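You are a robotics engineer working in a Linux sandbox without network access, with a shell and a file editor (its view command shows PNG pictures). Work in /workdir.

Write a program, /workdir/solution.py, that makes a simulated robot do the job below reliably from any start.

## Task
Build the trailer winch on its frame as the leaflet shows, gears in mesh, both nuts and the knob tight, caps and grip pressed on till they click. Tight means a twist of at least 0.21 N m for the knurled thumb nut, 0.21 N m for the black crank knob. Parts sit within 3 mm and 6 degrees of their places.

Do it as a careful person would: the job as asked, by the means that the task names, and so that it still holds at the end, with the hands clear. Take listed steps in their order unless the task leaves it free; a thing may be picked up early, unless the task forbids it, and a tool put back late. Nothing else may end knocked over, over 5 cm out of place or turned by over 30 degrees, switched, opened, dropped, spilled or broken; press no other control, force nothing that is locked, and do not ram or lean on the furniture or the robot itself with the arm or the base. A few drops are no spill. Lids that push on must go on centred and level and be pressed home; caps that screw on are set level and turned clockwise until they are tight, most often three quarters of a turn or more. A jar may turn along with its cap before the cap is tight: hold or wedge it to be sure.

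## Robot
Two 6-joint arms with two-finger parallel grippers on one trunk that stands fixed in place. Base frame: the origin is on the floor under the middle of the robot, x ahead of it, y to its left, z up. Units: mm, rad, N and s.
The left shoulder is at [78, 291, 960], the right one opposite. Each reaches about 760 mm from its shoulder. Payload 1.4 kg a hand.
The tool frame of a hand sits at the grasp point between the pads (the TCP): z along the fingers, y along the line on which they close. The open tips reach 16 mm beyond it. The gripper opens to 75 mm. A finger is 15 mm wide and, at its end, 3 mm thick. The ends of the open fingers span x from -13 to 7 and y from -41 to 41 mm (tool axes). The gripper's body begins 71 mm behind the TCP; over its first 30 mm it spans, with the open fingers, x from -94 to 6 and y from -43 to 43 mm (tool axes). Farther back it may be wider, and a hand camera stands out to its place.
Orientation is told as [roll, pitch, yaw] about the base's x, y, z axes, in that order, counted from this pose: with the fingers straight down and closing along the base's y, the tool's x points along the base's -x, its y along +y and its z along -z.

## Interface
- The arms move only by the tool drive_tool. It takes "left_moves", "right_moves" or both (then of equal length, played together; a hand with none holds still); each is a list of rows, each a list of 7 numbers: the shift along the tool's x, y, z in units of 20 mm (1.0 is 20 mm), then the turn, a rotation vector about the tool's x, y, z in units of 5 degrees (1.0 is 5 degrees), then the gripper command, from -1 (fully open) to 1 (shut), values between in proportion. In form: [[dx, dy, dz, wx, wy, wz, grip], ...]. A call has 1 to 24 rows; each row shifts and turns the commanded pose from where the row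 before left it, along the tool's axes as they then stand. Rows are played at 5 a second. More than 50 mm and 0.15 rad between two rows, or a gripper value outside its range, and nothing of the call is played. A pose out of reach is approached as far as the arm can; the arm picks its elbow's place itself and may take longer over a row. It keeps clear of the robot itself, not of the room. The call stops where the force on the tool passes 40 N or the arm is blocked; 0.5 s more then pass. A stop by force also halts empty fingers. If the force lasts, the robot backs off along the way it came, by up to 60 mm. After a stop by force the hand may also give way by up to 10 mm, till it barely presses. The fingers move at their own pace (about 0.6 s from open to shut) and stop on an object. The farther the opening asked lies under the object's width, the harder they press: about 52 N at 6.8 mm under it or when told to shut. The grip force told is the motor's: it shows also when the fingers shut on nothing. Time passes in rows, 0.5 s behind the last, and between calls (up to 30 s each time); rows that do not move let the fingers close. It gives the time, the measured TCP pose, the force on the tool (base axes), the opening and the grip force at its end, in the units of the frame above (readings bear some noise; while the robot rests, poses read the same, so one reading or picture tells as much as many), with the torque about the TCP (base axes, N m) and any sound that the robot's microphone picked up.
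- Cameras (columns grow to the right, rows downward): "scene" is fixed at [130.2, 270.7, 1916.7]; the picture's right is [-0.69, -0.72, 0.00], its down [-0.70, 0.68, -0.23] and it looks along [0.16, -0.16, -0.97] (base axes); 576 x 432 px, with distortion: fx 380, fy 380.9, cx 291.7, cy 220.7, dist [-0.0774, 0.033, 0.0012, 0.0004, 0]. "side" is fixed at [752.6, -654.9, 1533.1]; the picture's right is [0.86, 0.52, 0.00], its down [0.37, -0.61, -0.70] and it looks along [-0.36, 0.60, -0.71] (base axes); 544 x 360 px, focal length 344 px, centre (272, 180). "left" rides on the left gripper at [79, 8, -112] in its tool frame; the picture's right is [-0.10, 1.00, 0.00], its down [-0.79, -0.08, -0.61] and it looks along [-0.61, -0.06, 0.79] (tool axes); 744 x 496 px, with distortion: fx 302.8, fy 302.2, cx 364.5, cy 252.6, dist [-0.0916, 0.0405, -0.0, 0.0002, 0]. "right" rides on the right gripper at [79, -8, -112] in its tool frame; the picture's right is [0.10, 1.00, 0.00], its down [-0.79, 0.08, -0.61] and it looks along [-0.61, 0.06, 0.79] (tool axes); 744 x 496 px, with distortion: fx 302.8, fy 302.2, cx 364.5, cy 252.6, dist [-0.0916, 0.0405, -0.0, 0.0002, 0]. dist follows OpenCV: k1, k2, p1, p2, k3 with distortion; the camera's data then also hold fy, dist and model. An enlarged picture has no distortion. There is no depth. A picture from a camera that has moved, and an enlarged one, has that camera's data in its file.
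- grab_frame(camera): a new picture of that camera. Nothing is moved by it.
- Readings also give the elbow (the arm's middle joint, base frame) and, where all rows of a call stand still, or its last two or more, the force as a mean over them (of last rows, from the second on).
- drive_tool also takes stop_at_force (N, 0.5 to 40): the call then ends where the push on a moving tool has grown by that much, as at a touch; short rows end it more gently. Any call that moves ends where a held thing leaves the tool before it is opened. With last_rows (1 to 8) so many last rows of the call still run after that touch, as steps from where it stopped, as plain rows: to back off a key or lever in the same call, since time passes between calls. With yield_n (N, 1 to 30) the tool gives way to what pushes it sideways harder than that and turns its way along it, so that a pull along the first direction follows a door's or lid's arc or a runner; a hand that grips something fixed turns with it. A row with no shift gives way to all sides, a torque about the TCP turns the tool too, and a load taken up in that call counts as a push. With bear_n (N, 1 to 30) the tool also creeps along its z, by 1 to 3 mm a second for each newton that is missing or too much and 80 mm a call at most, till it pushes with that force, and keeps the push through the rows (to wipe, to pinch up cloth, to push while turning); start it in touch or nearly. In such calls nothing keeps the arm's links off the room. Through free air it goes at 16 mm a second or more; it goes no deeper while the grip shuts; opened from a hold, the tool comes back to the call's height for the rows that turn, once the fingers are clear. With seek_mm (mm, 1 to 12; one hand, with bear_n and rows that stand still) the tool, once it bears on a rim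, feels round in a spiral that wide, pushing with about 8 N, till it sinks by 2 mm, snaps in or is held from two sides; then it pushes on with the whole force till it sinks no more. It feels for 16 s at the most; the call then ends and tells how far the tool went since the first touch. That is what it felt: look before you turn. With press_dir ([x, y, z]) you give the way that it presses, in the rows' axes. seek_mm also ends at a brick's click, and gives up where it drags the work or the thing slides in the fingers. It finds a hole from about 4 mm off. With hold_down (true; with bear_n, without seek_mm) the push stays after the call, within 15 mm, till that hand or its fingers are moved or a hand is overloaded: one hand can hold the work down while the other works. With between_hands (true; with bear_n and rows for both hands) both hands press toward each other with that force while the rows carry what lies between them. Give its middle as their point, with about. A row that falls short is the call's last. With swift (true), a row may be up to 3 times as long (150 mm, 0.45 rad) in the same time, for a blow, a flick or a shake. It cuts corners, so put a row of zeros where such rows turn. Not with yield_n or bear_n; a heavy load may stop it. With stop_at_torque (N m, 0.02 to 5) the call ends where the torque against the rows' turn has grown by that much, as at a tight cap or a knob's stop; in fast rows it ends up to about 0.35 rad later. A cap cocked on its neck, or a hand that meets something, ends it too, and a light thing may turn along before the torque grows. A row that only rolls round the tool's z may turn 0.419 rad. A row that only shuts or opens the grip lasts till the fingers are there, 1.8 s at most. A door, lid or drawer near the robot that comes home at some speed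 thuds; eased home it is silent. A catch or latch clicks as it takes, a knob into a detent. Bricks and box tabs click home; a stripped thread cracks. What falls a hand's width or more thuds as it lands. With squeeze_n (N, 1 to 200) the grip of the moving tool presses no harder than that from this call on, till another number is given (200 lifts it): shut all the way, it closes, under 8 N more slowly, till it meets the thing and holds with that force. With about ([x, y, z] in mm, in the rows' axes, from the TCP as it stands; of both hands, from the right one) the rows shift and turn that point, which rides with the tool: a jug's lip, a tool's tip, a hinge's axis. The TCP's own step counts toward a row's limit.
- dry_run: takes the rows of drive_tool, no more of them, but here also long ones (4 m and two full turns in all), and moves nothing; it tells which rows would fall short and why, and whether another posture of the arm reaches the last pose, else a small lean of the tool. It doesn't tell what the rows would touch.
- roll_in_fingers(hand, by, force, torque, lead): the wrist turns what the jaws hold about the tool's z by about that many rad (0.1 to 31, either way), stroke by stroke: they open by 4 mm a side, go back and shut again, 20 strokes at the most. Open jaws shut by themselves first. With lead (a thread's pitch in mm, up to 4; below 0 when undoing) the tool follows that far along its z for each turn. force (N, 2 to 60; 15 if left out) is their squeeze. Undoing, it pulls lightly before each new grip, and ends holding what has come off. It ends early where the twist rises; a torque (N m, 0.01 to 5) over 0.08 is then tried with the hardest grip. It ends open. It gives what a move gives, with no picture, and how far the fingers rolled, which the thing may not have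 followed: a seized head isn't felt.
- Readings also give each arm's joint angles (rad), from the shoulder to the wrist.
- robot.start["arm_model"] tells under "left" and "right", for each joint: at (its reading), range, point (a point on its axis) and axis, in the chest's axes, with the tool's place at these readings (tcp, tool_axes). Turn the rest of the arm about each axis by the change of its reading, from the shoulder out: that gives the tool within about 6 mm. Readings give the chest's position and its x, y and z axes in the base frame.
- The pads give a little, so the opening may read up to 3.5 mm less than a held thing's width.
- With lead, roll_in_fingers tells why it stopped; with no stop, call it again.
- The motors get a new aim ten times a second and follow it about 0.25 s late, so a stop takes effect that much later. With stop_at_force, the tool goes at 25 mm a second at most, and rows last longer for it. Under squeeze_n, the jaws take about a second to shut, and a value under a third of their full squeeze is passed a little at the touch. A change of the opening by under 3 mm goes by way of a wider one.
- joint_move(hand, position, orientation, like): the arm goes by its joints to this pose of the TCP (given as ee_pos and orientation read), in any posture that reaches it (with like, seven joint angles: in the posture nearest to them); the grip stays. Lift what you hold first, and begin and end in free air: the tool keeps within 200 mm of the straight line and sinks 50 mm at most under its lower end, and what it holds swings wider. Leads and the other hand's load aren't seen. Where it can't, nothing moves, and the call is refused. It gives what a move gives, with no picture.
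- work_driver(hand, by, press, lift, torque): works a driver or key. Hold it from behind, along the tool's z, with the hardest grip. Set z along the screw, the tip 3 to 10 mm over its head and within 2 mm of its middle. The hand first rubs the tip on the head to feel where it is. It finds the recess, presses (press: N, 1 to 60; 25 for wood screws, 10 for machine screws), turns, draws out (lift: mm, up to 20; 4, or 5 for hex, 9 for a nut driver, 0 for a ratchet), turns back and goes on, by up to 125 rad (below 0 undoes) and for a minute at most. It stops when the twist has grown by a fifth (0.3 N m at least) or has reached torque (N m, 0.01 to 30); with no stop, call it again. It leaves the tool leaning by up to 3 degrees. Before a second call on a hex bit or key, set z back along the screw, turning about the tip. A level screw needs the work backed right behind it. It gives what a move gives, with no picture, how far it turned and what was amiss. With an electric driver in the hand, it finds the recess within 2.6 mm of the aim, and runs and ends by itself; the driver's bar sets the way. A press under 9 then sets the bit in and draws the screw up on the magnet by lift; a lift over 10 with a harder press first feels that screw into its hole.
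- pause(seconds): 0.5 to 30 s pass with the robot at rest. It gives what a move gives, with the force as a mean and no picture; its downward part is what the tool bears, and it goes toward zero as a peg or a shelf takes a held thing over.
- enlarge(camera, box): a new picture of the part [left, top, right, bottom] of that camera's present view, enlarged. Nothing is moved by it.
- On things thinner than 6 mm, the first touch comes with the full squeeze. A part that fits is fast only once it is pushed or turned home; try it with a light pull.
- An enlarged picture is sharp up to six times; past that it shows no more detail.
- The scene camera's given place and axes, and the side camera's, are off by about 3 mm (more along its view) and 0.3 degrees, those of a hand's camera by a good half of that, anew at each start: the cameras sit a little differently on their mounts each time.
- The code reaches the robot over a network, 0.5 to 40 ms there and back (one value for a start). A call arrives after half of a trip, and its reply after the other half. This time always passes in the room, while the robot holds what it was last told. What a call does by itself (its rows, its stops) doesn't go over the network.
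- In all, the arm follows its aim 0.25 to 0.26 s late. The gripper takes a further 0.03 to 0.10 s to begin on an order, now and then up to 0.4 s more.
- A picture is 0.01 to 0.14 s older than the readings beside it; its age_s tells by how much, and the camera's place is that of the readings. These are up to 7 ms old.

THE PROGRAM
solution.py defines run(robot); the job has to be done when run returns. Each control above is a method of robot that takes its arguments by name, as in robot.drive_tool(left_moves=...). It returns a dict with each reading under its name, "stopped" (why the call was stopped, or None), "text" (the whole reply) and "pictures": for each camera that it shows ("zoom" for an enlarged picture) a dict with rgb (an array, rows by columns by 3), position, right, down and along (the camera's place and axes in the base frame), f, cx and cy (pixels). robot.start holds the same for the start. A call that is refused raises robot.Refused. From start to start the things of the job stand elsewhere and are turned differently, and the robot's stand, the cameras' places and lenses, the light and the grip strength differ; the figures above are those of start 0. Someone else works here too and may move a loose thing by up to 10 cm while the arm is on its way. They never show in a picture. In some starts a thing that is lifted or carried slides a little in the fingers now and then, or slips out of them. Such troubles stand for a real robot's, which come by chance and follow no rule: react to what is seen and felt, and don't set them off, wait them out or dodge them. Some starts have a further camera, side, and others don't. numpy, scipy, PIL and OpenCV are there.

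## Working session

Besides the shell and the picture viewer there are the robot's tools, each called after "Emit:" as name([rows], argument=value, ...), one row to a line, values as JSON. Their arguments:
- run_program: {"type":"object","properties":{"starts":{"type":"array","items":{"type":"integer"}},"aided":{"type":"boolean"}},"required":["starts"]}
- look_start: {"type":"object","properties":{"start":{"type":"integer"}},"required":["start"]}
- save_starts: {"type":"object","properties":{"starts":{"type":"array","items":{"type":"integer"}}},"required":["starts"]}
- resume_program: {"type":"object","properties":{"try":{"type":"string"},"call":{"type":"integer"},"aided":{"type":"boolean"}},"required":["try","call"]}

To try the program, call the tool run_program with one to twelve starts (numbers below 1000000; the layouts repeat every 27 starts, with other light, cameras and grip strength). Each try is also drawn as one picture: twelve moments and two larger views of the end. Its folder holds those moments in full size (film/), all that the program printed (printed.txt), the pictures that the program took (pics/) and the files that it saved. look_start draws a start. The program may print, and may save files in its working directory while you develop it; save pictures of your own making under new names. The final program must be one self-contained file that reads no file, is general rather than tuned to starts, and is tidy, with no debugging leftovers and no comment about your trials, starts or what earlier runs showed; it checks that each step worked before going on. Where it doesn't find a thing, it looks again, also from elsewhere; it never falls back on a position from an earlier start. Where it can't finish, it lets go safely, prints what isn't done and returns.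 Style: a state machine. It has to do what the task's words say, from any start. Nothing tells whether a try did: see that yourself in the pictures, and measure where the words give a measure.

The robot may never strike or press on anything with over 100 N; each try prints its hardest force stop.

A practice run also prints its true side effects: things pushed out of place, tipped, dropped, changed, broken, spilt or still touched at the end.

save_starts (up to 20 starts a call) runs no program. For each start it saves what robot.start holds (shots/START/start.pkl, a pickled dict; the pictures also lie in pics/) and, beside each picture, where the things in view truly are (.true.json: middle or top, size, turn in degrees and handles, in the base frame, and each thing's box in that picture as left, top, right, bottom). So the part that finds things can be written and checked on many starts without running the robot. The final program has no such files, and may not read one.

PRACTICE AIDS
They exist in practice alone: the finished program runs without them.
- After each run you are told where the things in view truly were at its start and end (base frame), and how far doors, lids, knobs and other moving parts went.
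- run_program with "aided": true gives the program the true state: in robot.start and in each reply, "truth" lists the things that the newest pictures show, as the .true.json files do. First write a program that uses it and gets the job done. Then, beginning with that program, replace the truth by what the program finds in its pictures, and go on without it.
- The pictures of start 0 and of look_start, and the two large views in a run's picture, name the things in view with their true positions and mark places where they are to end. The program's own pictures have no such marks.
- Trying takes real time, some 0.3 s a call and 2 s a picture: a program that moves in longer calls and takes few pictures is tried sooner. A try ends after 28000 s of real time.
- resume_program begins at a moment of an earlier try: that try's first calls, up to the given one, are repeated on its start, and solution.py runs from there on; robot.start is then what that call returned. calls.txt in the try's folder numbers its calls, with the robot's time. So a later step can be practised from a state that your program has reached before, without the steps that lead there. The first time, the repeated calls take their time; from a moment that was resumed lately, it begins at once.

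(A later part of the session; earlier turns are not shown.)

```bash
cd /workdir; cat src/l_skills.py src/m_fastening.py
```

```text
from k_steps import *

# ------------------------------------------------------------------ skills

SQUEEZE = 30
SLID = spread(2.5, 2.5, 2.5, 0.08, 0.08, 0.08)    # how far a part may slide in the fingers


class Lost(Exception):
    """A part is not where it was believed to be."""


def headroom(scene, thing, place):
    """How far above that place the thing is clear of all that stands close by."""
    outline = apply(place, part_skin(thing.kind))[::4] * (1, 1, 0)
    outline = np.vstack([outline, np.c_[circle(25, place[:2, 3])[::8], np.zeros(12)]])
    things = neighbours(scene, place[:3, 3], thing, scene.leaflet)
    for height in range(160, 0, -10):
        if clearance(outline + UP * (place[2, 3] + height), things) < 12:
            return height + 10
    return 10


def reach_over(scene, arm, tool, height):
    """Brings the tool above that pose, with the way down to it free."""
    goal = arm.reach(raised(tool, height))
    travel(scene, arm, goal, np.linspace(goal, arm.reach(tool), 4))


def watch(scene, arm, thing, extra):
    if not scene.look_at(arm, thing, extra) and not scene.look_at(arm, thing, 5 * extra):
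        raise Lost(f"the {thing.kind} is not in sight")


def close_on(scene, thing, grasp, extra):
    """Grips the thing where it stands."""
    arm = grasp.arm
    arm.opening = grasp.opening
    hover = max(thing.shape.height - grasp.tool[2, 3] + 38, 30)
    reach_over(scene, arm, thing.pose @ grasp.tool, hover)
    watch(scene, arm, thing, extra)
    arm.slide(raised(thing.pose @ grasp.tool, 5))
    watch(scene, arm, thing, extra / 4)
    goal = thing.pose @ grasp.tool
    arm.settle(goal, above=5, within=1.3)
    arm.sink(arm.at[2] - goal[2, 3])
    note("  take err", apply(inv(goal), arm.at))
    arm.grip(0, SQUEEZE)
    note("  width", arm.width, "of", grasp.hold.width, apply(inv(goal), arm.at))
    if abs(arm.width + 1 - grasp.hold.width) > 4.5:
        raise Lost(f"the fingers missed the {thing.kind}")


def take(scene, thing, grasp):
    arm = grasp.arm
    close_on(scene, thing, grasp, standing_doubt(thing.kind, 3) + spread(0, 0, 1, 0, 0, 0))
    height = 25 if thing.carrier is None else headroom(scene, thing, thing.pose)
    attach(scene, arm, thing, grasp)
    arm.slide(raised(arm.pose, height), 6)
    watch(scene, arm, thing, SLID)


def attach(scene, arm, thing, grasp):
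    """Notes that the pads have centred the thing between them and carry it."""
    tracker = scene.tracker
    tracker.hand_over(thing, arm)
    between_pads = thing.pose @ grasp.tool
    carry = adjoint(grasp.tool)
    tracker.loosen(thing, carry @ spread(0.5, 2, 0.5, 0.02, 0.015, 0.02) @ carry.T)
    tracker.measure(tracker.slopes(thing, arm, between_pads)[1:2],
                    -apply(inv(arm.pose), between_pads[:3, 3])[1:2], spread(0.4))
    arm.held, arm.lift = thing, WEIGHTS.get(thing.kind, 0.2)
    arm.load_point = apply(thing.local, thing.shape.bounds.mean(0))


def let_go(scene, arm, carrier, spare=10.0):
    thing, arm.held = arm.held, None
    scene.tracker.hand_over(thing, carrier)
    arm.lift, arm.aim = 0.0, arm.q
    arm.grip(arm.width + spare)


def set_down(scene, arm, place):
    thing = arm.held
    reach_over(scene, arm, place @ inv(thing.local), 25)
    scene.look_around(arm)
    scene.look_at(arm, thing, SLID)
    goal = place @ inv(thing.local)
    arm.slide(raised(goal, 5))
    arm.sink(arm.at[2] - goal[2, 3] + 1)
    let_go(scene, arm, None, ELBOW_ROOM)
    thing.local = upright(*thing.at[:2], place[2, 3], yaw_of(thing.pose))
    scene.tracker.enter(thing, standing_doubt(thing.kind, 1.5))
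    arm.slide(raised(arm.pose, thing.shape.height + 15))


def back_off(scene, arm):
    """After a mishap: opens a hand that carries nothing, and raises the hand clear."""
    if arm.held and arm.width < 4:
        scene.tracker.hand_over(arm.held, None)
        arm.held, arm.lift = None, 0.0
    arm.aim = arm.q
    with contextlib.suppress(Stopped):
        arm.grip(0 if arm.held else max(arm.opening, arm.width + 14), arm.squeeze)
    if arm.at[2] < 930:
        path = arm.line(raised(arm.pose, min(960 - arm.at[2], 110 if arm.held else 60)), 10)
        with contextlib.suppress(Stopped):
            arm.follow(path)


def push_till_click(arm, tool, forces):
    """Pushes down toward that pose, harder and harder; tells whether something clicked."""
    clicks = arm.clicks
    try:
        for force in forces:
            arm.lift = -force
            arm.play([arm.reach(raised(tool, -1))] * 3)
            note("  push", force, arm.clicks - clicks, arm.at - tool[:3, 3], arm.force)
            if arm.clicks > clicks or arm.at[2] < tool[2, 3] - 5:
                break
    finally:
        arm.lift = 0.0
        arm.play([arm.q] * 2)
    return arm.clicks > clicks


class Fitting:
    """Puts the part in one hand on its pin while the other hand's camera looks on."""

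    def __init__(self, scene, arm, step, target):
        self.scene, self.arm, self.step, self.thing = scene, arm, step, arm.held
        self.helper, self.guide = arm.partner, scene.one(step.guide)
        self.yaw = yaw_of(inv(self.guide.pose) @ target)
        self.clicks = arm.clicks
        self.over = max(headroom(scene, self.thing, self.place(0)), step.depth + 15)

    def place(self, height):
        return seat_of(self.scene, self.step, self.yaw) @ pose(UP * height)

    def tool(self, height):
        return self.place(height) @ inv(self.thing.local)

    @property
    def height(self):
        return apply(inv(self.place(0)), self.thing.at)[2]

    @property
    def clicked(self):
        return self.arm.clicks > self.clicks

    def approach(self):
        scene, arm = self.scene, self.arm
        reach_over(scene, arm, self.tool(0), self.over)
        mouth = self.tool(self.step.depth + 4)
        radius = min(self.thing.shape.bounds[1, 1], 14)
        points = apply(self.place(self.step.depth),
                       [(*p, z) for r, z in ((4, -3), (radius, 5), (radius, 14)) for p in circle(r)[::9]])
        keep_off = swept(arm, [arm.reach(self.tool(h)) for h in (0, self.over / 2, self.over + 20)])
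        screens = [t for t in scene.things if t not in (self.thing, self.guide)] + arm.gripper(mouth)
        path = vantage(scene, self.helper, points, screens, keep_off, (mouth @ arm.mount)[:3, 3])
        self.helper.opening = FULL_OPENING
        if path:
            self.helper.follow(path)
        elif self.helper.width < FULL_OPENING - 5:
            self.helper.grip(FULL_OPENING)

    def look(self, *arms):
        """Sees the part and the top of its pin in the same pictures."""
        scene, seen = self.scene, False
        for arm in arms:
            pin = apply(self.place(self.step.depth), list(itertools.product((-12, 12), (-12, 12), (-25, 5))))
            view = scene.picture(arm, np.vstack([pin, corners_of(self.thing)]))
            for fixed in dict.fromkeys([scene.one("frame"), self.guide]):
                scene.sight(view, fixed)
            seen |= scene.sight(view, self.thing, SLID) > ENOUGH
            show(scene.aimed(view), [self.thing, self.guide])  # DEV
        note("  off", step_of(inv(self.place(self.step.depth)) @ self.thing.pose) * (1, 1, 1, 57.3, 57.3, 57.3), "sd",
             np.sqrt(np.diag(scene.tracker.expect(scene.tracker.slopes(self.thing, self.guide, self.thing.pose))))[:3])
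        if not seen:
            watch(scene, self.arm, self.thing, 3 * SLID)

    def line_up(self):
        arm, depth = self.arm, self.step.depth
        self.look(arm)
        arm.slide(self.tool(depth + 7))
        for _ in range(3):
            before = self.thing.local
            self.look(self.helper, arm)
            arm.settle(self.tool(depth - 1), self.thing.local[:3, 3], above=6)
            if distance_between(before, self.thing.local, 50) < 3:
                break

    def report(self, tag):  # DEV
        note("  " + tag, step_of(inv(self.place(0)) @ self.thing.pose) * (1, 1, 1, 57.3, 57.3, 57.3),  # DEV
             self.arm.force, self.arm.width)  # DEV

    def stir(self, radius, twist):
        """Leans on the part and stirs it, so that it finds its way down."""
        arm, path, low = self.arm, [], self.place(self.height - 8)
        for angle in np.arange(13) * np.pi / 3:
            stir = upright(*polar(radius * min(1, 0.5 + angle / 8), angle), 0, twist * np.sin(angle / 2))
            path.append(arm.reach(low @ stir @ inv(self.thing.local)))
        arm.follow([*path, arm.reach(low @ inv(self.thing.local))])

    def lower(self, height, slack):
        """Goes down to that height over the seat; tells whether it got within the slack of it."""
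        twist = 4 * DEG if self.thing.kind in ("shaft", "crank", "ring") else 0.0
        self.arm.slide(self.tool(height - 1.5), 7)
        self.report("lowered")  # DEV
        for radius in (0, 1.5, 3.0):
            if self.height < height + slack:
                break
            if radius:
                self.stir(radius, twist * radius)
            if self.height > height + 8:
                self.arm.slide(self.tool(max(height, self.height - 25)), 7)
            self.arm.shiver(self.arm.reach(self.tool(max(height - 3, self.height - 12))), 6)
            self.report("wiggled")  # DEV
        return self.height < height + slack

    def insert(self):
        """Tells whether the part went down as far as the gripper can follow it."""
        arm, depth = self.arm, self.step.depth
        things = neighbours(self.scene, self.place(0)[:3, 3], self.thing)
        drop = min(drop_height(self.tool(0), arm.width, things, depth)[0], max(depth - 6, 0))
        self.report("lined up")  # DEV
        arm.sink(self.height - depth + 5, 3)
        self.report("sunk, drop %.1f" % drop)  # DEV
        if self.step.fix == "screw":
            return self.lower(depth - 6, 5)
        if depth - drop > 20 and not self.lower(depth - 12, 7):
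            return False
        if self.step.fix != "press":
            return self.lower(drop, min(3 + drop, 7))
        if not self.lower(0, min(depth - 2, 8)):
            return False
        if not self.clicked:
            push_till_click(arm, self.tool(0), (5, 10, 16))
        return True

    def release(self):
        let_go(self.scene, self.arm, self.guide)
        self.arm.slide(raised(self.arm.pose, max(self.over - self.height, 25)))

    def check(self):
        """Looks where the part has come to rest; tells whether it is on its pin."""
        scene, thing = self.scene, self.thing
        fell = np.clip(self.height, 0, 25)
        yaw = yaw_of(inv(self.guide.pose) @ thing.pose)
        thing.carrier, thing.local = self.guide, upright(*self.step.at, self.step.seat, yaw)
        scene.tracker.enter(thing, spread(0.4, 0.4, 0.7, 0.01, 0.01, 0.03))
        extra = spread(0.3, 0.3, 3 + fell / 2.5, 0.03, 0.03, 0.1)
        seen = [scene.look_at(arm, thing, extra, thing.kind == "drum") for arm in (self.arm, self.helper)]
        self.report("CHECK " + thing.kind + str(seen))  # DEV
        return any(seen)
from l_skills import *

# --------------------------------------------------------------- fastening

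PITCH = 1.25
TIGHT = 0.5    # N m as read, which includes the joints' friction
STROKE_STEP = 8 * DEG


def plan_press(scene, thing):
    """The arm and the tool pose that press on the thing's top with the least give in the wrist."""
    top = apply(thing.pose, UP * thing.shape.height)
    things, options = neighbours(scene, top, thing), []
    for arm, heading, tilt in itertools.product(scene.arms, range(0, 360, 10), range(0, 36, 4)):
        tool = tool_at(top, heading * DEG, tilt * DEG)
        tool = shifted(tool, (top - apply(tool, (min(1 + tilt, 6), 0, 16))) * (1, 1, 0))
        cost = strain(arm, tool, raised(tool, 15))
        if cost < np.inf:
            levers = jacobian(arm.frames(arm.solve(tool)), top)[2, 3:]
            options.append((cost + crowding(room_for(raised(tool, -5), 0, things)) + norm(levers) / 20, arm, tool))
    if not options:
        raise Stopped("out of reach")
    return min(options, key=lambda option: option[0])[1:]


def press(scene, thing):
    """Presses on the thing with shut fingers; tells whether it clicked."""
    arm, tool = plan_press(scene, thing)
    on_top = inv(thing.pose) @ tool
    reach_over(scene, arm, tool, 22)
    scene.look_at(arm, thing)
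    top = apply(thing.pose, UP * thing.shape.height)
    tool = shifted(tool, top - apply(tool @ inv(on_top), UP * thing.shape.height))
    arm.opening, arm.squeeze, arm.load_point = 0, SQUEEZE, apply(inv(tool), top)
    arm.slide(raised(tool, 7), 4)
    arm.settle(tool, arm.load_point, above=6, within=1.0)
    arm.sink(arm.at[2] - tool[2, 3] + 1, 5)
    clicked = push_till_click(arm, raised(tool, -2), (8, 14, 20, 26, 32))
    arm.slide(raised(arm.pose, 25))
    arm.grip(45)
    return clicked


def plan_stroke(scene, arm, step, thing, keep_off=None):
    """The longest clockwise run of tool poses, on the seated part, through which the arm can turn it."""
    hold, seat = HOLDS[thing.kind][0], seat_of(scene, step)
    things, best, merit = neighbours(scene, seat[:3, 3], thing), [], -np.inf
    ahead = bearing(seat[:3, 3] - arm.foot[:3, 3]) - yaw_of(seat)

    def fits(tool):
        ends = seat @ tool, raised(seat @ tool, step.depth)
        return (strain(arm, *ends) < 1.5 and room_for(ends[0], hold.width + 12, things) > 3.5
                and (keep_off is None or gap_between(swept(arm, map(arm.solve, ends)), keep_off) > ARMS_APART))

    for tilt in range(-5, 41, 5):
        tools = [tool_at(hold.tips, ahead - k * STROKE_STEP, tilt * DEG) for k in range(-11, 12)]
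        for good, run in itertools.groupby(tools, fits):
            run = list(run)
            if good and len(run) - abs(tilt) / 4 > merit:
                best, merit = run, len(run) - abs(tilt) / 4
    return merit, best


def plan_brace(scene, arm, keep_off):
    """A grasp of the crank's pin that leaves the other hand as much room as it can."""
    crank, hold = scene.one("crank"), Hold((*CRANK_PIN, 20), 10)
    things = neighbours(scene, apply(crank.pose, hold.tips), crank)

    def cost(grasp):
        tool = crank.pose @ grasp.tool
        cost = strain(arm, tool, raised(tool, 50))
        if cost == np.inf:
            return cost
        gap = gap_between(swept(arm, [arm.solve(tool)]), keep_off)
        return cost + crowding(room_for(tool, grasp.opening, things)) + 0.3 * grasp.tilt - min(gap, 30) / 8

    grasps = [Grasp(arm, hold, tilt, tool_at(hold.tips, heading, tilt))
              for heading in np.arange(90, 271, 15) * DEG for tilt in np.arange(30, 81, 10) * DEG]
    best = min(grasps, key=cost)
    return best if cost(best) < np.inf else None


class Screwing:
    """Runs a nut or the knob down its thread; for the knob, the other hand holds the crank."""

    def __init__(self, scene, step, thing):
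        self.scene, self.step, self.thing = scene, step, thing
        self.width = HOLDS[thing.kind][0].width
        _, self.tools, self.arm, self.brace = max(map(self.plan, scene.arms), key=lambda plan: plan[0])
        if len(self.tools) < 4:
            raise Stopped("no room to turn")
        note("  strokes", self.arm.hand, len(self.tools) * 8 - 8, "tilt", 180 - lean_of(self.tools[0]) / DEG,
             self.brace and self.brace.tilt / DEG)

    def plan(self, arm):
        scene = self.scene
        merit, tools = plan_stroke(scene, arm, self.step, self.thing)
        if self.step.guide != "shaft" or not tools:
            return merit, tools, arm, None
        brace = plan_brace(scene, arm.partner, swept(arm, map(arm.solve, seat_of(scene, self.step) @ tools)))
        if not brace:
            return -np.inf, [], arm, None
        bracing = swept(arm.partner, [arm.partner.solve(scene.one("crank").pose @ brace.tool)])
        return *plan_stroke(scene, arm, self.step, self.thing, bracing), arm, brace

    @property
    def height(self):
        return apply(inv(seat_of(self.scene, self.step)), self.thing.at)[2]

    def place(self, index, above=0.0):
        centre = seat_of(self.scene, self.step)[:3, 3] + UP * (max(self.height, 0) + above)
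        return pose(centre, self.axes) @ self.tools[index]

    def path(self, above=0.0):
        return [self.arm.reach(self.place(index, above)) for index in range(len(self.tools))]

    def get_ready(self):
        scene, arm = self.scene, self.arm
        self.axes = seat_of(scene, self.step)[:3, :3]
        if self.brace:
            close_on(scene, scene.one("crank"), self.brace, spread(0.3, 0.3, 0.3, 0.005, 0.005, 0.03))
        arm.opening = self.width + 14
        arm.anchor()
        route = plan_route(scene, arm, self.path(30)[0])
        if not self.brace:
            make_way(scene, arm.partner, swept(arm, route + self.path()))
        arm.follow(route)
        self.look()
        arm.slide(self.place(0, 4))
        self.centre(0)

    def look(self):
        self.scene.tracker.loosen(self.thing, spread(0.2, 0.2, 1.5, 0.01, 0.01, 0.01))
        if not self.scene.look_at(self.arm, self.thing, spread(1, 1, 2, 0.02, 0.02, 0.05), self.thing.kind in PERIODS):
            raise Lost(f"the {self.thing.kind} is not on its thread")
        note("  height %.2f" % self.height)

    def centre(self, index):
        self.arm.settle(self.place(index), above=4, within=1.3)
        self.arm.sink(self.arm.at[2] - self.place(index)[2, 3])

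    def pinch(self, squeeze):
        self.arm.grip(0, squeeze)
        if abs(self.arm.width - self.width) > 5:
            raise Lost(f"the fingers missed the {self.thing.kind}")

    def open(self):
        self.arm.aim = self.arm.q
        self.arm.grip(self.width + 14)

    def twist(self):
        """The torque with which the part resists, in N m."""
        arm = self.arm
        return arm.torque[2] + np.cross(arm.at - self.thing.at, arm.force)[2] / 1000

    def stroke(self):
        """Turns the part through one stroke; tells whether it came up against its seat."""
        arm, path = self.arm, self.path()
        start = apply(inv(self.place(0)), arm.at)  # DEV
        self.pinch(22)
        try:
            arm.play(path[1:] + path[-1:], stop_at_torque=0.12)
            seated = self.twist() > 0.25
        except Stopped:
            seated = True
        note("  stroke", seated, "twist %.2f" % self.twist(), arm.force, arm.width, start, apply(inv(self.place(-1)), arm.at))
        self.open()
        if not seated:
            self.thing.correct(np.r_[-UP * PITCH * (len(path) - 1) * STROKE_STEP / (2 * np.pi), 0, 0, 0])
        return seated

    def go_back(self, index):
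        path = self.path(0.5)
        self.arm.anchor()
        now = np.argmin(norm(np.array(path) - self.arm.q))
        self.arm.follow([path[k] for k in np.linspace(now, index, abs(now - index) + 1).astype(int)])

    def tighten(self):
        """Twists the part with a firm grip, a little at a time; tells whether it is tight."""
        arm, index = self.arm, max(len(self.tools) // 2 - 3, 0)
        self.go_back(index)
        self.look()
        self.centre(index)
        self.pinch(45)
        start, centre, lag, gone = arm.pose, self.thing.at.copy(), 2.5 * DEG, 0.0
        room = min(len(self.tools) - 1 - index, 7) * STROKE_STEP
        while gone + lag < room and lag < 12 * DEG and self.twist() < TIGHT:
            arm.play([arm.reach(turned(start, centre, rz(-gone - lag)))] * 2)
            gained = -rotvec(arm.pose @ inv(start))[2] - gone
            gone, lag = gone + gained, lag + DEG * (gained < 1.2 * DEG)
            note("  twist %.2f gone %.1f lag %.1f" % (self.twist(), gone / DEG, lag / DEG), arm.torque, arm.force, arm.width,
                 arm.partner.force, arm.partner.at)
        tight = self.twist() >= TIGHT
        self.open()
        self.look()
        return tight and self.height < 1.5

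    def run_down(self):
        """Tells whether the part is tight on its seat."""
        stroke = (len(self.tools) - 1) * STROKE_STEP
        for count in range(1, int(11 * 2 * np.pi / stroke)):
            if self.stroke() and self.tighten():
                return True
            self.go_back(0)
            if count % 3 == 0:
                self.look()
            if distance_between(self.arm.pose, self.place(0), 50) > 4:
                self.arm.shiver(self.path()[0], 6)
        return False

    def leave(self):
        self.arm.slide(raised(self.arm.pose, 40))
        if self.brace:
            holder = self.brace.arm
            make_way(self.scene, self.arm, swept(holder, [holder.q, holder.reach(raised(holder.pose, 50))]))
            holder.aim = holder.q
            holder.grip(self.brace.opening + 10)
            holder.slide(raised(holder.pose, 50))
            watch(self.scene, holder, self.scene.one("crank"), spread(0.3, 0.3, 0.3, 0.005, 0.005, 0.05))
```

```bash
cd /workdir; cat src/n_main.py dev/hook.py dev/drv.py dev/n.sh dev/fake.py dev/rp.py dev/ed.py
```

```text
from m_fastening import *


# ----------------------------------------------------------- state machine

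# Where each hand looks about at first: swing, heading, tilt, height, and how far short of the frame.
LOOKOUTS = ((0, 0, 20, 980, 90), (0.3, 0.7, 15, 930, 60), (0.6, -0.7, 25, 930, 60))
PATIENCE = 6    # mishaps in one step


class Builder:
    """Each state is a method that does its work, checks it and gives the next state."""

    def __init__(self, robot):
        self.scene = Scene(robot)
        self.todo, self.done = list(STEPS), []
        self.thing = self.move = self.origin = self.fitting = None
        self.mishaps, self.calibrated = [], False

    def run(self, state):
        while state:
            checkpoint((self, state.__name__), state.__name__ + " " + (self.todo[0].kind if self.todo else ""))  # DEV
            try:
                state = state()
            except (Stopped, Lost, self.scene.robot.Refused) as mishap:
                note("MISHAP", repr(mishap))
                self.mishaps.append(mishap)
                state = self.recover if len(self.mishaps) <= PATIENCE else self.give_up

    @property
    def step(self):
        return self.todo[0]

    @property
    def arm(self):
        return self.move.grasp.arm

    def park(self, *arms):
        for arm in sorted(arms or self.scene.arms, key=lambda arm: -arm.at[2]):
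            if norm(arm.q - parked(arm)) > 0.1:
                travel(self.scene, arm, parked(arm))

    def survey(self):
        self.park()
        missing = self.scene.survey()
        note("missing", missing)
        if not self.scene.all("stand") or "frame" in missing or not self.spare_parts():
            raise Lost("not found: " + ", ".join(missing))
        return self.choose if self.calibrated else self.calibrate

    def calibrate(self):
        scene = self.scene
        for arm in scene.arms[::-1]:
            arm.opening = 40
            toward = (scene.one("frame").at - arm.foot[:3, 3])[:2]
            for index, (swing, heading, tilt, height, short) in enumerate(LOOKOUTS):
                way = bearing(toward) + swing * arm.side
                spot = polar(np.clip(norm(toward) - short, 300, 480), way, arm.foot[:2, 3])
                axes = tool_axes(way + heading * arm.side, tilt * DEG)
                travel(scene, arm, arm.reach(pose((*spot, height), axes)))
                if index == 0:
                    scene.look_at_fingers(arm)
                scene.look_around(arm, together=True)
        self.calibrated = True
        return self.choose

    def spare_parts(self):
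        return [thing for thing in self.scene.all(self.step.kind) if thing not in self.done]

    def choose(self):
        scene, seat = self.scene, seat_of(self.scene, self.step)[:3, 3]
        self.thing = min(self.spare_parts(), key=lambda thing: norm(thing.at - seat))
        if self.step.kind == "shaft":
            arm = min(scene.arms, key=lambda arm: norm(arm.foot[:3, 3] - self.thing.at))
            points = apply(self.thing.pose, [(*p, z) for p in circle(16)[::10] for z in (26, 37, 115)])
            path = vantage(scene, arm, points, scene.things, partner_balls(arm))
            if path:
                arm.follow(path)
            scene.look_at(arm, self.thing, any_turn=True)
        return self.fetch

    def fetch(self):
        self.move, self.fitting = plan_step(self.scene, self.step, self.thing), None
        if self.move.cost == np.inf:
            raise Lost(f"the {self.thing.kind} is out of reach")
        self.origin = self.thing.pose
        take(self.scene, self.thing, self.move.grasp)
        return self.fit if self.move.final else self.pass_on

    def pass_on(self):
        set_down(self.scene, self.arm, self.move.target)
        return self.fetch

    def put_back(self):
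        set_down(self.scene, self.arm, self.origin)
        return self.fetch

    def fit(self):
        self.fitting = fitting = Fitting(self.scene, self.arm, self.step, self.move.target)
        fitting.approach()
        for _ in range(3):
            fitting.line_up()
            if fitting.insert():
                fitting.release()
                return self.inspect
            self.arm.slide(fitting.tool(self.step.depth + 12))
        raise Stopped(f"the {self.thing.kind} does not go on")

    def inspect(self):
        if not self.fitting.check():
            self.scene.tracker.hand_over(self.thing, None)
            self.fitting = None
            raise Lost(f"the {self.thing.kind} is not in its place")
        if self.step.fix == "screw":
            return self.screw
        if self.step.fix == "press" and not self.fitting.clicked:
            return self.press
        if self.fitting.height < 2.5:
            return self.tick_off
        self.mishaps.append(Stopped(f"the {self.thing.kind} does not go home"))
        return self.fetch if len(self.mishaps) <= PATIENCE else self.give_up

    def press(self):
        if not press(self.scene, self.thing):
            raise Stopped(f"the {self.thing.kind} does not click")
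        return self.inspect

    def screw(self):
        screwing = Screwing(self.scene, self.step, self.thing)
        screwing.get_ready()
        tight = screwing.run_down()
        screwing.leave()
        if not tight:
            raise Stopped(f"the {self.thing.kind} does not get tight")
        return self.tick_off

    def tick_off(self):
        self.done.append(self.thing)
        self.todo.pop(0)
        self.fitting, self.mishaps = None, []
        return self.choose if self.todo else self.finish

    def recover(self):
        """Frees the hands, and goes on from where the part now is."""
        for arm in self.scene.arms:
            back_off(self.scene, arm)
        if not self.todo:
            return self.finish
        if self.move and self.arm.held:
            self.park(self.arm.partner)
            if len(self.mishaps) % 2 == 0 and self.origin[2, 3] < BENCH_Z + 2:
                return self.put_back
            return self.fit if self.move.final else self.pass_on
        return self.inspect if self.fitting else self.survey

    def give_up(self):
        print(f"Stopped: {self.mishaps[-1]}. Not done:", ", ".join(step.kind for step in self.todo) or "parking")
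        for arm in self.scene.arms:
            with contextlib.suppress(Stopped, Lost, self.scene.robot.Refused):
                back_off(self.scene, arm)
                if arm.held:
                    set_down(self.scene, arm, self.origin)
                self.park(arm)

    def finish(self):
        self.park()
        print("The winch is built.")


def run(robot):
    builder = Builder(robot)
    builder.run(builder.survey)
"""Development harness: call log, notes with sim time, overlays."""
import sys,os,pickle,time,json,glob,importlib
sys.path[:0]=['/workdir/src','/workdir/dev']
import numpy as np,cv2
np.set_printoptions(precision=2,suppress=True,linewidth=200)
class Log:
    def __init__(s,robot): s.r=robot; s.log=[]; s.start=robot.start; s.Refused=robot.Refused; s.time=robot.start['time_s']; s.truth=robot.start.get('truth'); s.count=0
    def __getattr__(s,n):
        if n.startswith('__'): raise AttributeError(n)
        def f(**k):
            r=getattr(s.r,n)(**k); s.count+=1; s.log.append((n,k,{a:b for a,b in r.items() if a!='pictures'})); s.time=r.get('time_s',s.time)
            if r.get('truth'): s.truth=r['truth']
            odd=[l for l in r['text'].split('\n') if n not in('enlarge','grab_frame') and l and not l.startswith(('left_','right_','time_s','chest','left joints allow','right joints allow'))]
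            if odd: note('  REPLY',*odd)
            return r
        return f
    def save(s): pickle.dump(s.log,open('log.pkl','wb'))
R=None; F=None
def note(*a):
    global F
    if F is None: F=open('notes.txt','w')
    print(f'[{R.count} {R.time:.0f}]' if R else '',*a,file=F,flush=True)
import a_geometry; a_geometry.note=note
def attach(robot):
    global R; R=Log(robot); return R
def show(view,things,tag=''):
    from util import draw
    os.makedirs('ov',exist_ok=True)
    if R and R.truth and len(things)<6:
        for t in things:
            G=[g for g in R.truth if NAMES.get(t.kind,'#') in g['name']]
            if G:
                o={'pawl':-13,'crank':56}.get(t.kind,0); c=a_geometry.apply(t.pose,(o,0,t.shape.height/2)); g=min(G,key=lambda g:np.linalg.norm(c-g['centre']))
                from c_parts import PERIODS
                note('     TRUTH',t.kind,'err',c-g['centre'],'yaw %.1f'%(np.degrees(a_geometry.wrap(a_geometry.yaw_of(t.pose)-np.radians(g['yaw']),PERIODS[t.kind])) if t.kind in PERIODS else 0),g['centre'],g['foot_top_z'],'lean %.1f'%np.degrees(a_geometry.lean_of(t.pose)))
    cv2.imwrite(f'ov/{R.count if R else 0:04d}_{things[0].kind.replace(" ","")}{tag}.jpg',draw(view,things,getattr(view,'screens',())),[1,90])
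a_geometry.show=show
class P(pickle.Pickler):
    def persistent_id(s,o): return 'robot' if isinstance(o,Log) else None
class U(pickle.Unpickler):
    def persistent_load(s,i): return R
def last_reading():
    for n,k,r in reversed(R.log):
        if 'left_ee_pos' in r: return r
    return R.start
def checkpoint(obj,label=''):
    os.makedirs('ck',exist_ok=True); r=last_reading(); name=f'ck/{R.count:04d}'
    with open(name+'.pkl','wb') as f: P(f).dump(obj)
    json.dump([R.count,R.time,r['left_ee_pos']+r['right_ee_pos']],open(name+'.json','w')); note('CHECKPOINT',label); R.save()
def start_number(): return int(os.getcwd().split('start')[-1].split('_')[0])
def restore():
    if R.start['time_s']<1: return None
    best=[]
    for f in glob.glob(f'/workdir/runs/*_start{start_number()}/ck/*.json')+glob.glob(f'/workdir/runs/*_start{start_number()}_*/ck/*.json'):
        c,t,p=json.load(open(f)); best.append((round(abs(t-R.start['time_s'])+np.abs(np.array(p)-(R.start['left_ee_pos']+R.start['right_ee_pos'])).sum(),1),f,c))
    d,f,R.count=min(best); note('RESTORED',f,d)
    return U(open(f[:-4]+'pkl','rb')).load()
def load(f): return U(open(f,'rb')).load()
a_geometry.checkpoint=checkpoint
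NAMES={'washer':'washer','drum':'strap drum','cheek':'cheek','shaft':'pinion','ring':'ratchet','pawl':'red pawl','tube':'tube','plate':'side plate','bush':'bush','crank':'winch crank','nut':'thumb nut','knob':'knob','yellow cap':'yellow'}
import sys; sys.path.insert(0,'/workdir/dev')
import hook,traceback
from n_main import *
SUB={0:[0,1,2,3,4,5,6,7],1:[4,8,9,10,11,15,16,17],2:[8,9,10,12,13],5:[4,8,9,10,11,15,16,17],9:[0,1,2,3,4,5,6,7],18:[4,8,9,10,11,15,16,17]}
def run(robot):
    robot=hook.attach(robot)
    try:
        st=hook.restore()
        if st is None:
            b=Builder(robot); name='survey'
            if hook.start_number() in SUB: b.todo=[STEPS[i] for i in SUB[hook.start_number()]]
        else: b,name=st
        b.run(getattr(b,name))
    except Exception: note(traceback.format_exc())
    finally: robot.save()
#!/bin/bash
# brief notes of a run dir
grep -v "fit \[\|TRUTH\|settle\|route\|find \|plan \|vantage\|CHECKPOINT choose\|CHECKPOINT tick\|CHECKPOINT surv\|CHECKPOINT calib\|missing \[\]\|fingers \|take err\|  off \|  sink \|make way" /workdir/runs/$1/notes.txt | cut -c1-${2:-150} | sed 's/np.True_/T/g; s/np.False_/F/g; s/  */ /g; s/CHECKPOINT/CK/'
"""Kinematic stand-in for the robot with vision stubbed: smoke test of the control flow."""
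import sys; sys.path[:0]=['/workdir/src','/workdir/dev']
import hook,pickle,time,a_geometry,types,os
os.chdir('/tmp'); LOG=open('/tmp/fake.txt','w')
a_geometry.note=lambda *a:print('[%.0f]'%R.t,*a,file=LOG,flush=True); a_geometry.show=lambda *a:0; a_geometry.checkpoint=lambda o,l:a_geometry.note('CK',l)
from n_main import *
class Fake:
    class Refused(Exception): pass
    def __init__(s,n):
        s.start=pickle.load(open(f'/workdir/shots/{n}/start.pkl','rb')); s.r=dict(s.start); s.P={}; s.t=0; s.pics=0; s.k=0
        for h in SIDES: r,p,y=s.r[h+'_orientation']; s.P[h]=pose(s.r[h+'_ee_pos'],rz(y)@ry(p)@rx(r)@FINGERS_DOWN)
    def out(s):
        for h,P in s.P.items(): s.r[h+'_ee_pos']=list(P[:3,3]); s.r[h+'_orientation']=list(Rotation.from_matrix(P[:3,:3]@FINGERS_DOWN).as_euler('xyz'))
        return dict(s.r,stopped=None,text='heard: snap'*(s.k%3==0))
    def joint_move(s,hand,position,orientation,like=None):
        r,p,y=orientation; s.P[hand]=pose(position,rz(y)@ry(p)@rx(r)@FINGERS_DOWN); return s.out()
    def dry_run(s,**k): return dict(text='')
    def pause(s,seconds): return s.out()
    def drive_tool(s,squeeze_n=0,**k):
        for h in SIDES:
            rows=k.get(h+'_moves')
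            if not rows: continue
            assert len(rows)<=24; s.t+=0.5+0.2*len(rows); s.k+=1
            for r in rows:
                assert norm(r[:3])*20<=50 and norm(r[3:6])*5*DEG<=0.15 and abs(r[6])<=1
                s.P[h]=s.P[h]@nudge(np.array(r[:6])*np.repeat([20,5*DEG],3))
            w=(1-r[6])*37.5; a=B.scene.arms[h=='right']
            if w<1 and B.move and norm(B.thing.at-a.at)<(150 if B.thing.kind!='knob' else 60): w=B.move.grasp.hold.width-1
            if w<1: w=9.5
            s.r[h+'_grip_width']=w; s.r[h+'_torque']=[0,0,0.6*(s.k%7>3)]
        return s.out()
def survey(sc,*a):
    if not sc.things:
        T,sc.corners=pickle.load(open(f'/workdir/dev/worlds/world{N}.pkl','rb')); sc.leaflet=T[0]
        for t in T[1:-1]: sc.add(t,standing_doubt(t.kind,1))
        sc.add_holders()
    return []
def picture(*a): R.pics+=1
Scene.survey=survey; Scene.picture=picture; Scene.sight=lambda *a,**k:0.5; Scene.aimed=lambda *a:0; Scene.find_turn=lambda *a:0
Scene.look_around=lambda *a,**k:picture() or {}; Scene.look_at_fingers=picture
import g_arm; g_arm.STIFFNESS*=1e3
for N in sys.argv[1:]:
    t=time.time(); R=Fake(N); B=Builder(R); B.run(B.survey); print(N,'left',[s.kind for s in B.todo],'sim',R.t,'pics',R.pics,'cpu',time.time()-t)
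"""Replay helpers: pictures of a run by call number."""
import sys; sys.path[:0]=['/workdir/src','/workdir/dev']
import pickle,glob,json,hook,a_geometry
a_geometry.note=lambda *a:None; a_geometry.show=lambda *a:None
from n_main import *
from PIL import Image
class Run:
    def __init__(s,name,first=0):
        s.dir='/workdir/runs/'+name; s.L=pickle.load(open(s.dir+'/log.pkl','rb')); s.first=first
        J=sorted((f for f in glob.glob(s.dir+'/pics/*.json') if 'true' not in f and '/000_' not in f),key=lambda f:int(f.split('/')[-1].split('_')[0]))
        s.files=dict(zip([i+1+first for i,(n,k,r) in enumerate(s.L) if n in('enlarge','grab_frame')],J))
    def call(s,c): return s.L[c-1-s.first]
    def pic(s,c):
        d=json.load(open(s.files[c])); d['rgb']=np.array(Image.open(s.files[c][:-4]+'png').convert('RGB')); return d
    def state(s,c): return hook.load(s.dir+'/ck/%04d.pkl'%c)[0]
    def view(s,scene,c):
        arm=scene.arms[s.call(c)[1]['camera']=='right']; v=View(s.pic(c)); arm.observe(v.camera@inv(arm.mount)); v.eye,v.mount=arm.eye,arm.mount
        for k in range(c,s.first,-1):
            if 'left_ee_pos' in s.call(k)[2]: arm.width=s.call(k)[2][arm.hand+'_grip_width']; arm.partner.read(s.call(k)[2]); break
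        v.screens=[t for t in scene.screens() if t.kind!='palm' or norm(t.at-arm.at)>1]; return arm,scene.aimed(v)
def sub(p,*pairs):
    p='/workdir/'+p; s=open(p).read()
    for a,b in pairs:
        assert a in s,(p,a)
        s=s.replace(a,b)
    open(p,'w').write(s)
def cut(p,a,b,new):
    p='/workdir/'+p; s=open(p).read(); i=s.index(a); j=s.index(b,i) if b else len(s)
    open(p,'w').write(s[:i]+new+s[j:])
```

```bash
cd /workdir; dev/n.sh 022_start2 170 | grep -v "stops so far" | grep -n "stroke\|twist\|height" | sed -n 1,75p
```

```text
41:[181 270] strokes left 176 tilt 0.0 None
42:[186 281] height 8.60
43:[193 299] stroke False twist 0.08 [ 2. -2.7 3. ] 28.5 [-0.13 -1.09 -0.52] [-0.39 0.44 -0.41]
44:[198 313] stroke False twist 0.05 [ 1.9 -2.1 0.8] 28.4 [-2.13 0.92 0.52] [-0.66 0.56 1.26]
45:[203 329] stroke False twist 0.05 [ 1. -1.6 1.1] 28.7 [-1.44 1.1 1.1 ] [-0.85 0.13 2.31]
46:[208 338] height 8.25
47:[210 348] stroke False twist 0.05 [ 2. -1.3 0.3] 29.4 [-1.19 0.63 2.58] [-1.08 0.31 3.37]
48:[215 365] stroke False twist 0.06 [ 1.1 -1.4 0.7] 28.4 [-1.61 1.03 1.18] [0.28 0.34 1.55]
49:[220 381] stroke False twist 0.07 [ 1.8 -0.8 1. ] 28.5 [-2.64 1.35 0.96] [-1.06 0.09 1.34]
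50:[225 389] height 6.88
51:[227 399] stroke False twist 0.08 [ 2.5 -1.6 0.7] 28.7 [-1.67 0.63 2.09] [-0.64 0.37 3.07]
52:[232 415] stroke False twist 0.06 [ 1.1 -2. 1.6] 29.2 [-2.13 1.27 0.56] [-0.96 0.41 1.23]
53:[237 433] stroke False twist 0.05 [ 2.5 -1.1 1.1] 29.0 [-1.44 0.44 1.46] [-0.56 0.32 2.53]
54:[242 441] height 5.18
55:[244 450] stroke False twist 0.01 [ 1.2 -1.2 -0.2] 28.2 [-2.11 -0.5 1.83] [-1.29 0.13 2.72]
56:[249 465] stroke False twist 0.07 [ 2.1 -1.9 1.5] 28.5 [-3.24 0.84 1.54] [-1.59 0.4 2.84]
57:[254 480] stroke False twist 0.08 [ 3.2 -1.8 1.6] 28.6 [-2.38 1.73 1.96] [-2.02 0.24 2.88]
58:[259 488] height 3.85
60:[261 494] stroke True twist -0.01 [-0.1 0.5 -0.1] 28.7 [-1.98 1.2 2.24] [1.19 2.45 2.62]
61:[266 498] height 2.36
62:[271 506] twist 0.09 gone 0.6 lag 3.5 [0.06 0.06 0.09] [ 0.8 -1.1 -0.4] 28.6 [-0.3 -1.1 -0.1] [ 511.16 -146.35 945.71]
63:[272 507] twist 0.13 gone 2.1 lag 3.5 [0.04 0.11 0.13] [-0.5 0.2 -0.2] 28.6 [ 0.7 -0.2 0.4] [ 511.16 -146.35 945.71]
64:[273 508] twist 0.14 gone 3.5 lag 3.5 [0.17 0.16 0.14] [-1.9 -0.1 0.4] 28.6 [1. 0.1 0.9] [ 511.16 -146.35 945.71]
65:[274 508] twist 0.15 gone 4.6 lag 4.5 [0.08 0.05 0.15] [-1. -1. -0.2] 28.6 [-0.7 -0.6 0.3] [ 511.16 -146.25 945.71]
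66:[275 509] twist 0.16 gone 6.8 lag 4.5 [-0.01 -0.1 0.16] [-1.9 0.6 0.2] 28.2 [ 0.4 0.1 -0.2] [ 511.16 -146.35 945.71]
67:[276 510] twist 0.18 gone 8.8 lag 4.5 [-0.02 0.06 0.18] [-1. 0.4 0.3] 28.2 [-0.1 0.4 0.6] [ 511.16 -146.35 945.71]
68:[277 511] twist 0.21 gone 10.8 lag 4.5 [ 0.03 -0.02 0.21] [-3.2 1.7 0.4] 28.2 [-1.2 0.2 -0.4] [ 511.16 -146.35 945.71]
69:[278 512] twist 0.20 gone 12.4 lag 4.5 [0.09 0.03 0.2 ] [-1.9 0.3 0.9] 28.2 [ 0.5 -0.2 -0.8] [ 511.16 -146.25 945.71]
70:[279 513] twist 0.19 gone 14.2 lag 4.5 [0.12 0.01 0.19] [-1.3 0.6 -0.4] 28.1 [0. 0.7 0.2] [ 511.16 -146.25 945.71]
71:[280 514] twist 0.22 gone 16.4 lag 4.5 [0.01 0.04 0.22] [-2.3 0. -0.6] 28.0 [-0.5 0.4 -1. ] [ 511.16 -146.25 945.71]
72:[281 515] twist 0.27 gone 18.3 lag 4.5 [-0.09 0.01 0.27] [-1.3 0.1 -0.4] 27.9 [-0.6 0.2 -0.6] [ 511.16 -146.25 945.71]
73:[282 516] twist 0.27 gone 19.7 lag 4.5 [0.04 0. 0.27] [-2.1 0.7 0.8] 27.9 [-0.9 -0.2 0. ] [ 511.16 -146.25 945.71]
74:[283 517] twist 0.35 gone 21.1 lag 4.5 [ 0.07 -0.05 0.35] [ 0. -1.4 1.5] 27.9 [ 0. 0.5 -0.9] [ 511.16 -146.35 945.72]
75:[284 518] twist 0.29 gone 22.4 lag 4.5 [ 0.08 -0.02 0.29] [-1.3 0.3 0.6] 28.4 [ 0.3 -0.5 0.6] [ 511.16 -146.25 945.71]
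76:[285 519] twist 0.33 gone 23.5 lag 5.5 [ 0.06 -0.08 0.33] [-1.8 0. -0.4] 28.4 [ 0.1 -0.7 -0.3] [ 511.16 -146.25 945.71]
77:[286 520] twist 0.33 gone 25.3 lag 5.5 [ 0.19 -0.07 0.33] [-2.4 0.5 0.4] 28.4 [ 0. -0.6 0.2] [ 511.16 -146.25 945.71]
78:[287 521] twist 0.39 gone 27.3 lag 5.5 [ 0.08 -0.03 0.39] [-2.1 0.2 0.8] 28.4 [0.9 0.3 0.1] [ 511.16 -146.25 945.71]
79:[288 522] twist 0.44 gone 28.8 lag 5.5 [-0.07 0.04 0.44] [ 0.9 -1.2 -0.2] 28.4 [-1.2 0.2 0.5] [ 511.16 -146.25 945.71]
80:[289 522] twist 0.45 gone 30.3 lag 5.5 [ 0.17 -0.04 0.45] [-2.9 1.1 -0.6] 28.4 [-1. -0.1 -0.1] [ 511.16 -146.25 945.71]
81:[290 523] twist 0.44 gone 31.5 lag 5.5 [-0.03 0. 0.44] [-0.8 -0.1 0.5] 28.4 [ 1. -1. 0.1] [ 511.16 -146.25 945.71]
82:[291 524] twist 0.49 gone 32.8 lag 5.5 [0.1 0.02 0.49] [0.6 0.5 0. ] 28.4 [ 0.1 -1.2 0. ] [ 511.16 -146.25 945.71]
83:[292 525] twist 0.50 gone 33.8 lag 6.5 [ 0.11 -0.08 0.5 ] [-0.2 -0.5 0. ] 28.5 [ 0. 0. -0.1] [ 511.16 -146.25 945.71]
84:[293 526] twist 0.53 gone 35.5 lag 6.5 [ 0. -0.01 0.53] [-0.3 -0.7 -0.2] 28.5 [0.2 0.1 0.9] [ 511.16 -146.25 945.71]
85:[296 528] height 1.97
87:[299 535] stroke True twist -0.08 [ 2.5 -1.4 2. ] 28.6 [-1.29 1.29 2.06] [3.66 0.63 1.97]
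88:[304 540] height 1.50
89:[309 548] twist 0.19 gone 0.6 lag 3.5 [-0.01 0.11 0.19] [-0.6 -0.5 -0.5] 28.3 [ 0.8 -0.1 0.1] [ 511.17 -146.25 945.72]
90:[310 548] twist 0.23 gone 1.8 lag 4.5 [ 0.04 -0.06 0.23] [-2.1 0.1 -1.1] 28.2 [-0.2 0.4 -0.5] [ 511.17 -146.25 945.72]
91:[311 550] twist 0.26 gone 3.7 lag 4.5 [-0.03 -0.01 0.26] [ 0.2 -0.5 -0.5] 27.9 [-0.6 0.1 -0.6] [ 511.17 -146.25 945.72]
92:[312 550] twist 0.40 gone 4.6 lag 5.5 [ 0.15 -0.13 0.4 ] [-2.2 0.2 0.6] 27.8 [ 0.1 -0.4 0.2] [ 511.17 -146.25 945.72]
93:[313 551] twist 0.44 gone 5.9 lag 5.5 [-0.04 0.01 0.44] [-0.5 0.4 -0.5] 27.9 [ 1.1 0.3 -0.4] [ 511.17 -146.25 945.72]
94:[314 552] twist 0.50 gone 6.9 lag 6.5 [0.08 0.04 0.5 ] [-2. 0.8 0.2] 27.9 [-1. -0.4 0.3] [ 511.17 -146.25 945.72]
95:[317 554] height 3.05
97:[320 560] stroke True twist 0.00 [ 3.2 -1.2 0.7] 28.6 [1. 1.22 0.65] [2.64 0.5 0.95]
98:[325 566] height 2.05
99:[328 570] twist 0.19 gone 0.6 lag 3.5 [-0.08 0. 0.19] [-0.6 0.2 -0.1] 28.3 [-1.1 0.3 -0.5] [ 511.27 -146.24 945.72]
100:[329 570] twist 0.23 gone 1.9 lag 3.5 [0.02 0.07 0.23] [-0.6 -0.5 0.4] 28.1 [-0.1 -0.6 -0.7] [ 511.27 -146.24 945.72]
101:[330 571] twist 0.21 gone 3.4 lag 3.5 [ 0.11 -0.02 0.21] [-1. -0.2 -0.8] 27.9 [ 0.3 -0.2 1.1] [ 511.27 -146.24 945.72]
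102:[331 572] twist 0.25 gone 4.3 lag 4.5 [-0.05 0.13 0.25] [-1.1 0.8 -0.6] 27.9 [ 0. -0.1 0.1] [ 511.27 -146.24 945.72]
103:[332 573] twist 0.36 gone 5.3 lag 5.5 [ 0.04 -0.01 0.36] [-0.1 0.3 0.5] 28.3 [-0.7 0.1 -1.1] [ 511.27 -146.24 945.72]
104:[333 574] twist 0.48 gone 6.6 lag 5.5 [-0.04 0.07 0.48] [-1. -0.6 0.3] 28.3 [ 0.2 -0.7 0. ] [ 511.27 -146.24 945.72]
105:[334 575] twist 0.52 gone 7.5 lag 6.5 [ 0.05 -0.01 0.52] [-0.8 -0.1 -0.2] 28.0 [ 0.6 0.5 -0.4] [ 511.27 -146.24 945.72]
106:[337 577] height 2.47
107:[340 581] height 3.80
109:[342 585] stroke True twist -0.03 [ 3.1 -2.7 1.2] 28.5 [-0.17 1.71 2.38] [3.58 0.34 2.72]
110:[347 590] height 2.50
111:[353 600] twist 0.13 gone 0.6 lag 3.5 [-0.06 0.03 0.13] [-1.9 -0.2 -0.5] 28.3 [-0.6 0.6 0.5] [ 511.28 -146.24 945.73]
112:[354 601] twist 0.20 gone 1.7 lag 4.5 [0.06 0.03 0.2 ] [-1.6 0.9 -0.6] 28.3 [0.6 0.3 0.3] [ 511.28 -146.24 945.73]
113:[355 602] twist 0.23 gone 3.6 lag 4.5 [0. 0.09 0.23] [-1.5 -0.3 0.3] 28.1 [-0.3 -0.2 0.8] [ 511.28 -146.24 945.73]
114:[356 603] twist 0.24 gone 5.2 lag 4.5 [ 0.29 -0.04 0.24] [-0.4 -1.3 0.5] 28.0 [0.8 0.5 0.2] [ 511.28 -146.24 945.73]
115:[357 604] twist 0.35 gone 6.3 lag 5.5 [0.02 0.07 0.35] [ 0. -1.2 0. ] 27.8 [ 0.2 0. -0.5] [ 511.28 -146.24 945.73]
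116:[358 605] twist 0.47 gone 7.7 lag 5.5 [ 0.25 -0.05 0.47] [-0.7 -0.1 0.7] 27.9 [-1.1 -0.7 0.1] [ 511.28 -146.24 945.73]
117:[359 606] twist 0.58 gone 8.4 lag 6.5 [0.06 0.09 0.58] [-0.9 -0.2 0.2] 27.9 [ 1. -0.5 0.5] [ 511.28 -146.24 945.73]
118:[362 608] height 2.43
120:[365 614] stroke True twist -0.10 [ 3.2 -1.3 1.3] 28.7 [-1.24 1.12 1.47] [3.81 1.05 1.92]
```

```bash
cd /workdir; grep -n "CHECKPOINT\|MISHAP" runs/022_start1/notes.txt | sed -n '28,70p' | cut -c1-120; grep -n "CHECKPOINT\|MISHAP" runs/022_start5/notes.txt | sed -n '28,50p' | cut -c1-120
```

```text
412:[221 334] CHECKPOINT choose crank
413:[221 334] CHECKPOINT fetch crank
431:[233 351] CHECKPOINT fit crank
465:[253 384] CHECKPOINT inspect crank
474:[256 386] CHECKPOINT tick_off crank
475:[256 386] CHECKPOINT choose knob
476:[256 386] CHECKPOINT fetch knob
497:[271 410] CHECKPOINT fit knob
568:[314 480] CHECKPOINT inspect knob
577:[317 481] CHECKPOINT screw knob
621:[351 560] MISHAP Lost('the knob is not on its thread')
622:[351 560] CHECKPOINT recover knob
623:[355 569] CHECKPOINT inspect knob
632:[359 571] CHECKPOINT screw knob
670:[388 634] MISHAP Lost('the knob is not on its thread')
671:[388 634] CHECKPOINT recover knob
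672:[392 642] CHECKPOINT inspect knob
681:[396 644] CHECKPOINT screw knob
969:[620 975] MISHAP Lost('the knob is not on its thread')
970:[620 975] CHECKPOINT recover knob
971:[624 984] CHECKPOINT inspect knob
979:[628 986] CHECKPOINT screw knob
1168:[766 1159] MISHAP Lost('the knob is not on its thread')
1169:[766 1159] CHECKPOINT recover knob
1170:[770 1168] CHECKPOINT inspect knob
1178:[774 1170] CHECKPOINT screw knob
1194:[782 1177] MISHAP Lost('the crank is not in sight')
1195:[782 1177] CHECKPOINT recover knob
1196:[785 1182] CHECKPOINT inspect knob
1204:[789 1184] CHECKPOINT screw knob
1283:[844 1261] MISHAP Lost('the crank is not in sight')
1284:[844 1261] CHECKPOINT recover knob
1285:[847 1266] CHECKPOINT inspect knob
1293:[851 1268] CHECKPOINT screw knob
1302:[855 1272] MISHAP Lost('the crank is not in sight')
1303:[855 1272] CHECKPOINT give_up knob
434:[231 360] CHECKPOINT choose crank
435:[231 360] CHECKPOINT fetch crank
460:[249 390] CHECKPOINT fit crank
496:[268 419] CHECKPOINT inspect crank
505:[271 420] CHECKPOINT tick_off crank
506:[271 420] CHECKPOINT choose knob
507:[271 420] CHECKPOINT fetch knob
531:[289 449] CHECKPOINT fit knob
576:[316 498] CHECKPOINT inspect knob
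584:[319 499] MISHAP Lost('the knob is not in its place')
585:[319 499] CHECKPOINT recover knob
586:[321 502] CHECKPOINT survey knob
600:[338 516] MISHAP Lost('not found: knob')
601:[338 516] CHECKPOINT recover knob
602:[340 524] CHECKPOINT survey knob
614:[354 524] MISHAP Lost('not found: knob')
615:[354 524] CHECKPOINT recover knob
616:[356 532] CHECKPOINT survey knob
628:[370 532] MISHAP Lost('not found: knob')
629:[370 532] CHECKPOINT recover knob
630:[372 540] CHECKPOINT survey knob
642:[386 540] MISHAP Lost('not found: knob')
643:[386 540] CHECKPOINT recover knob
```

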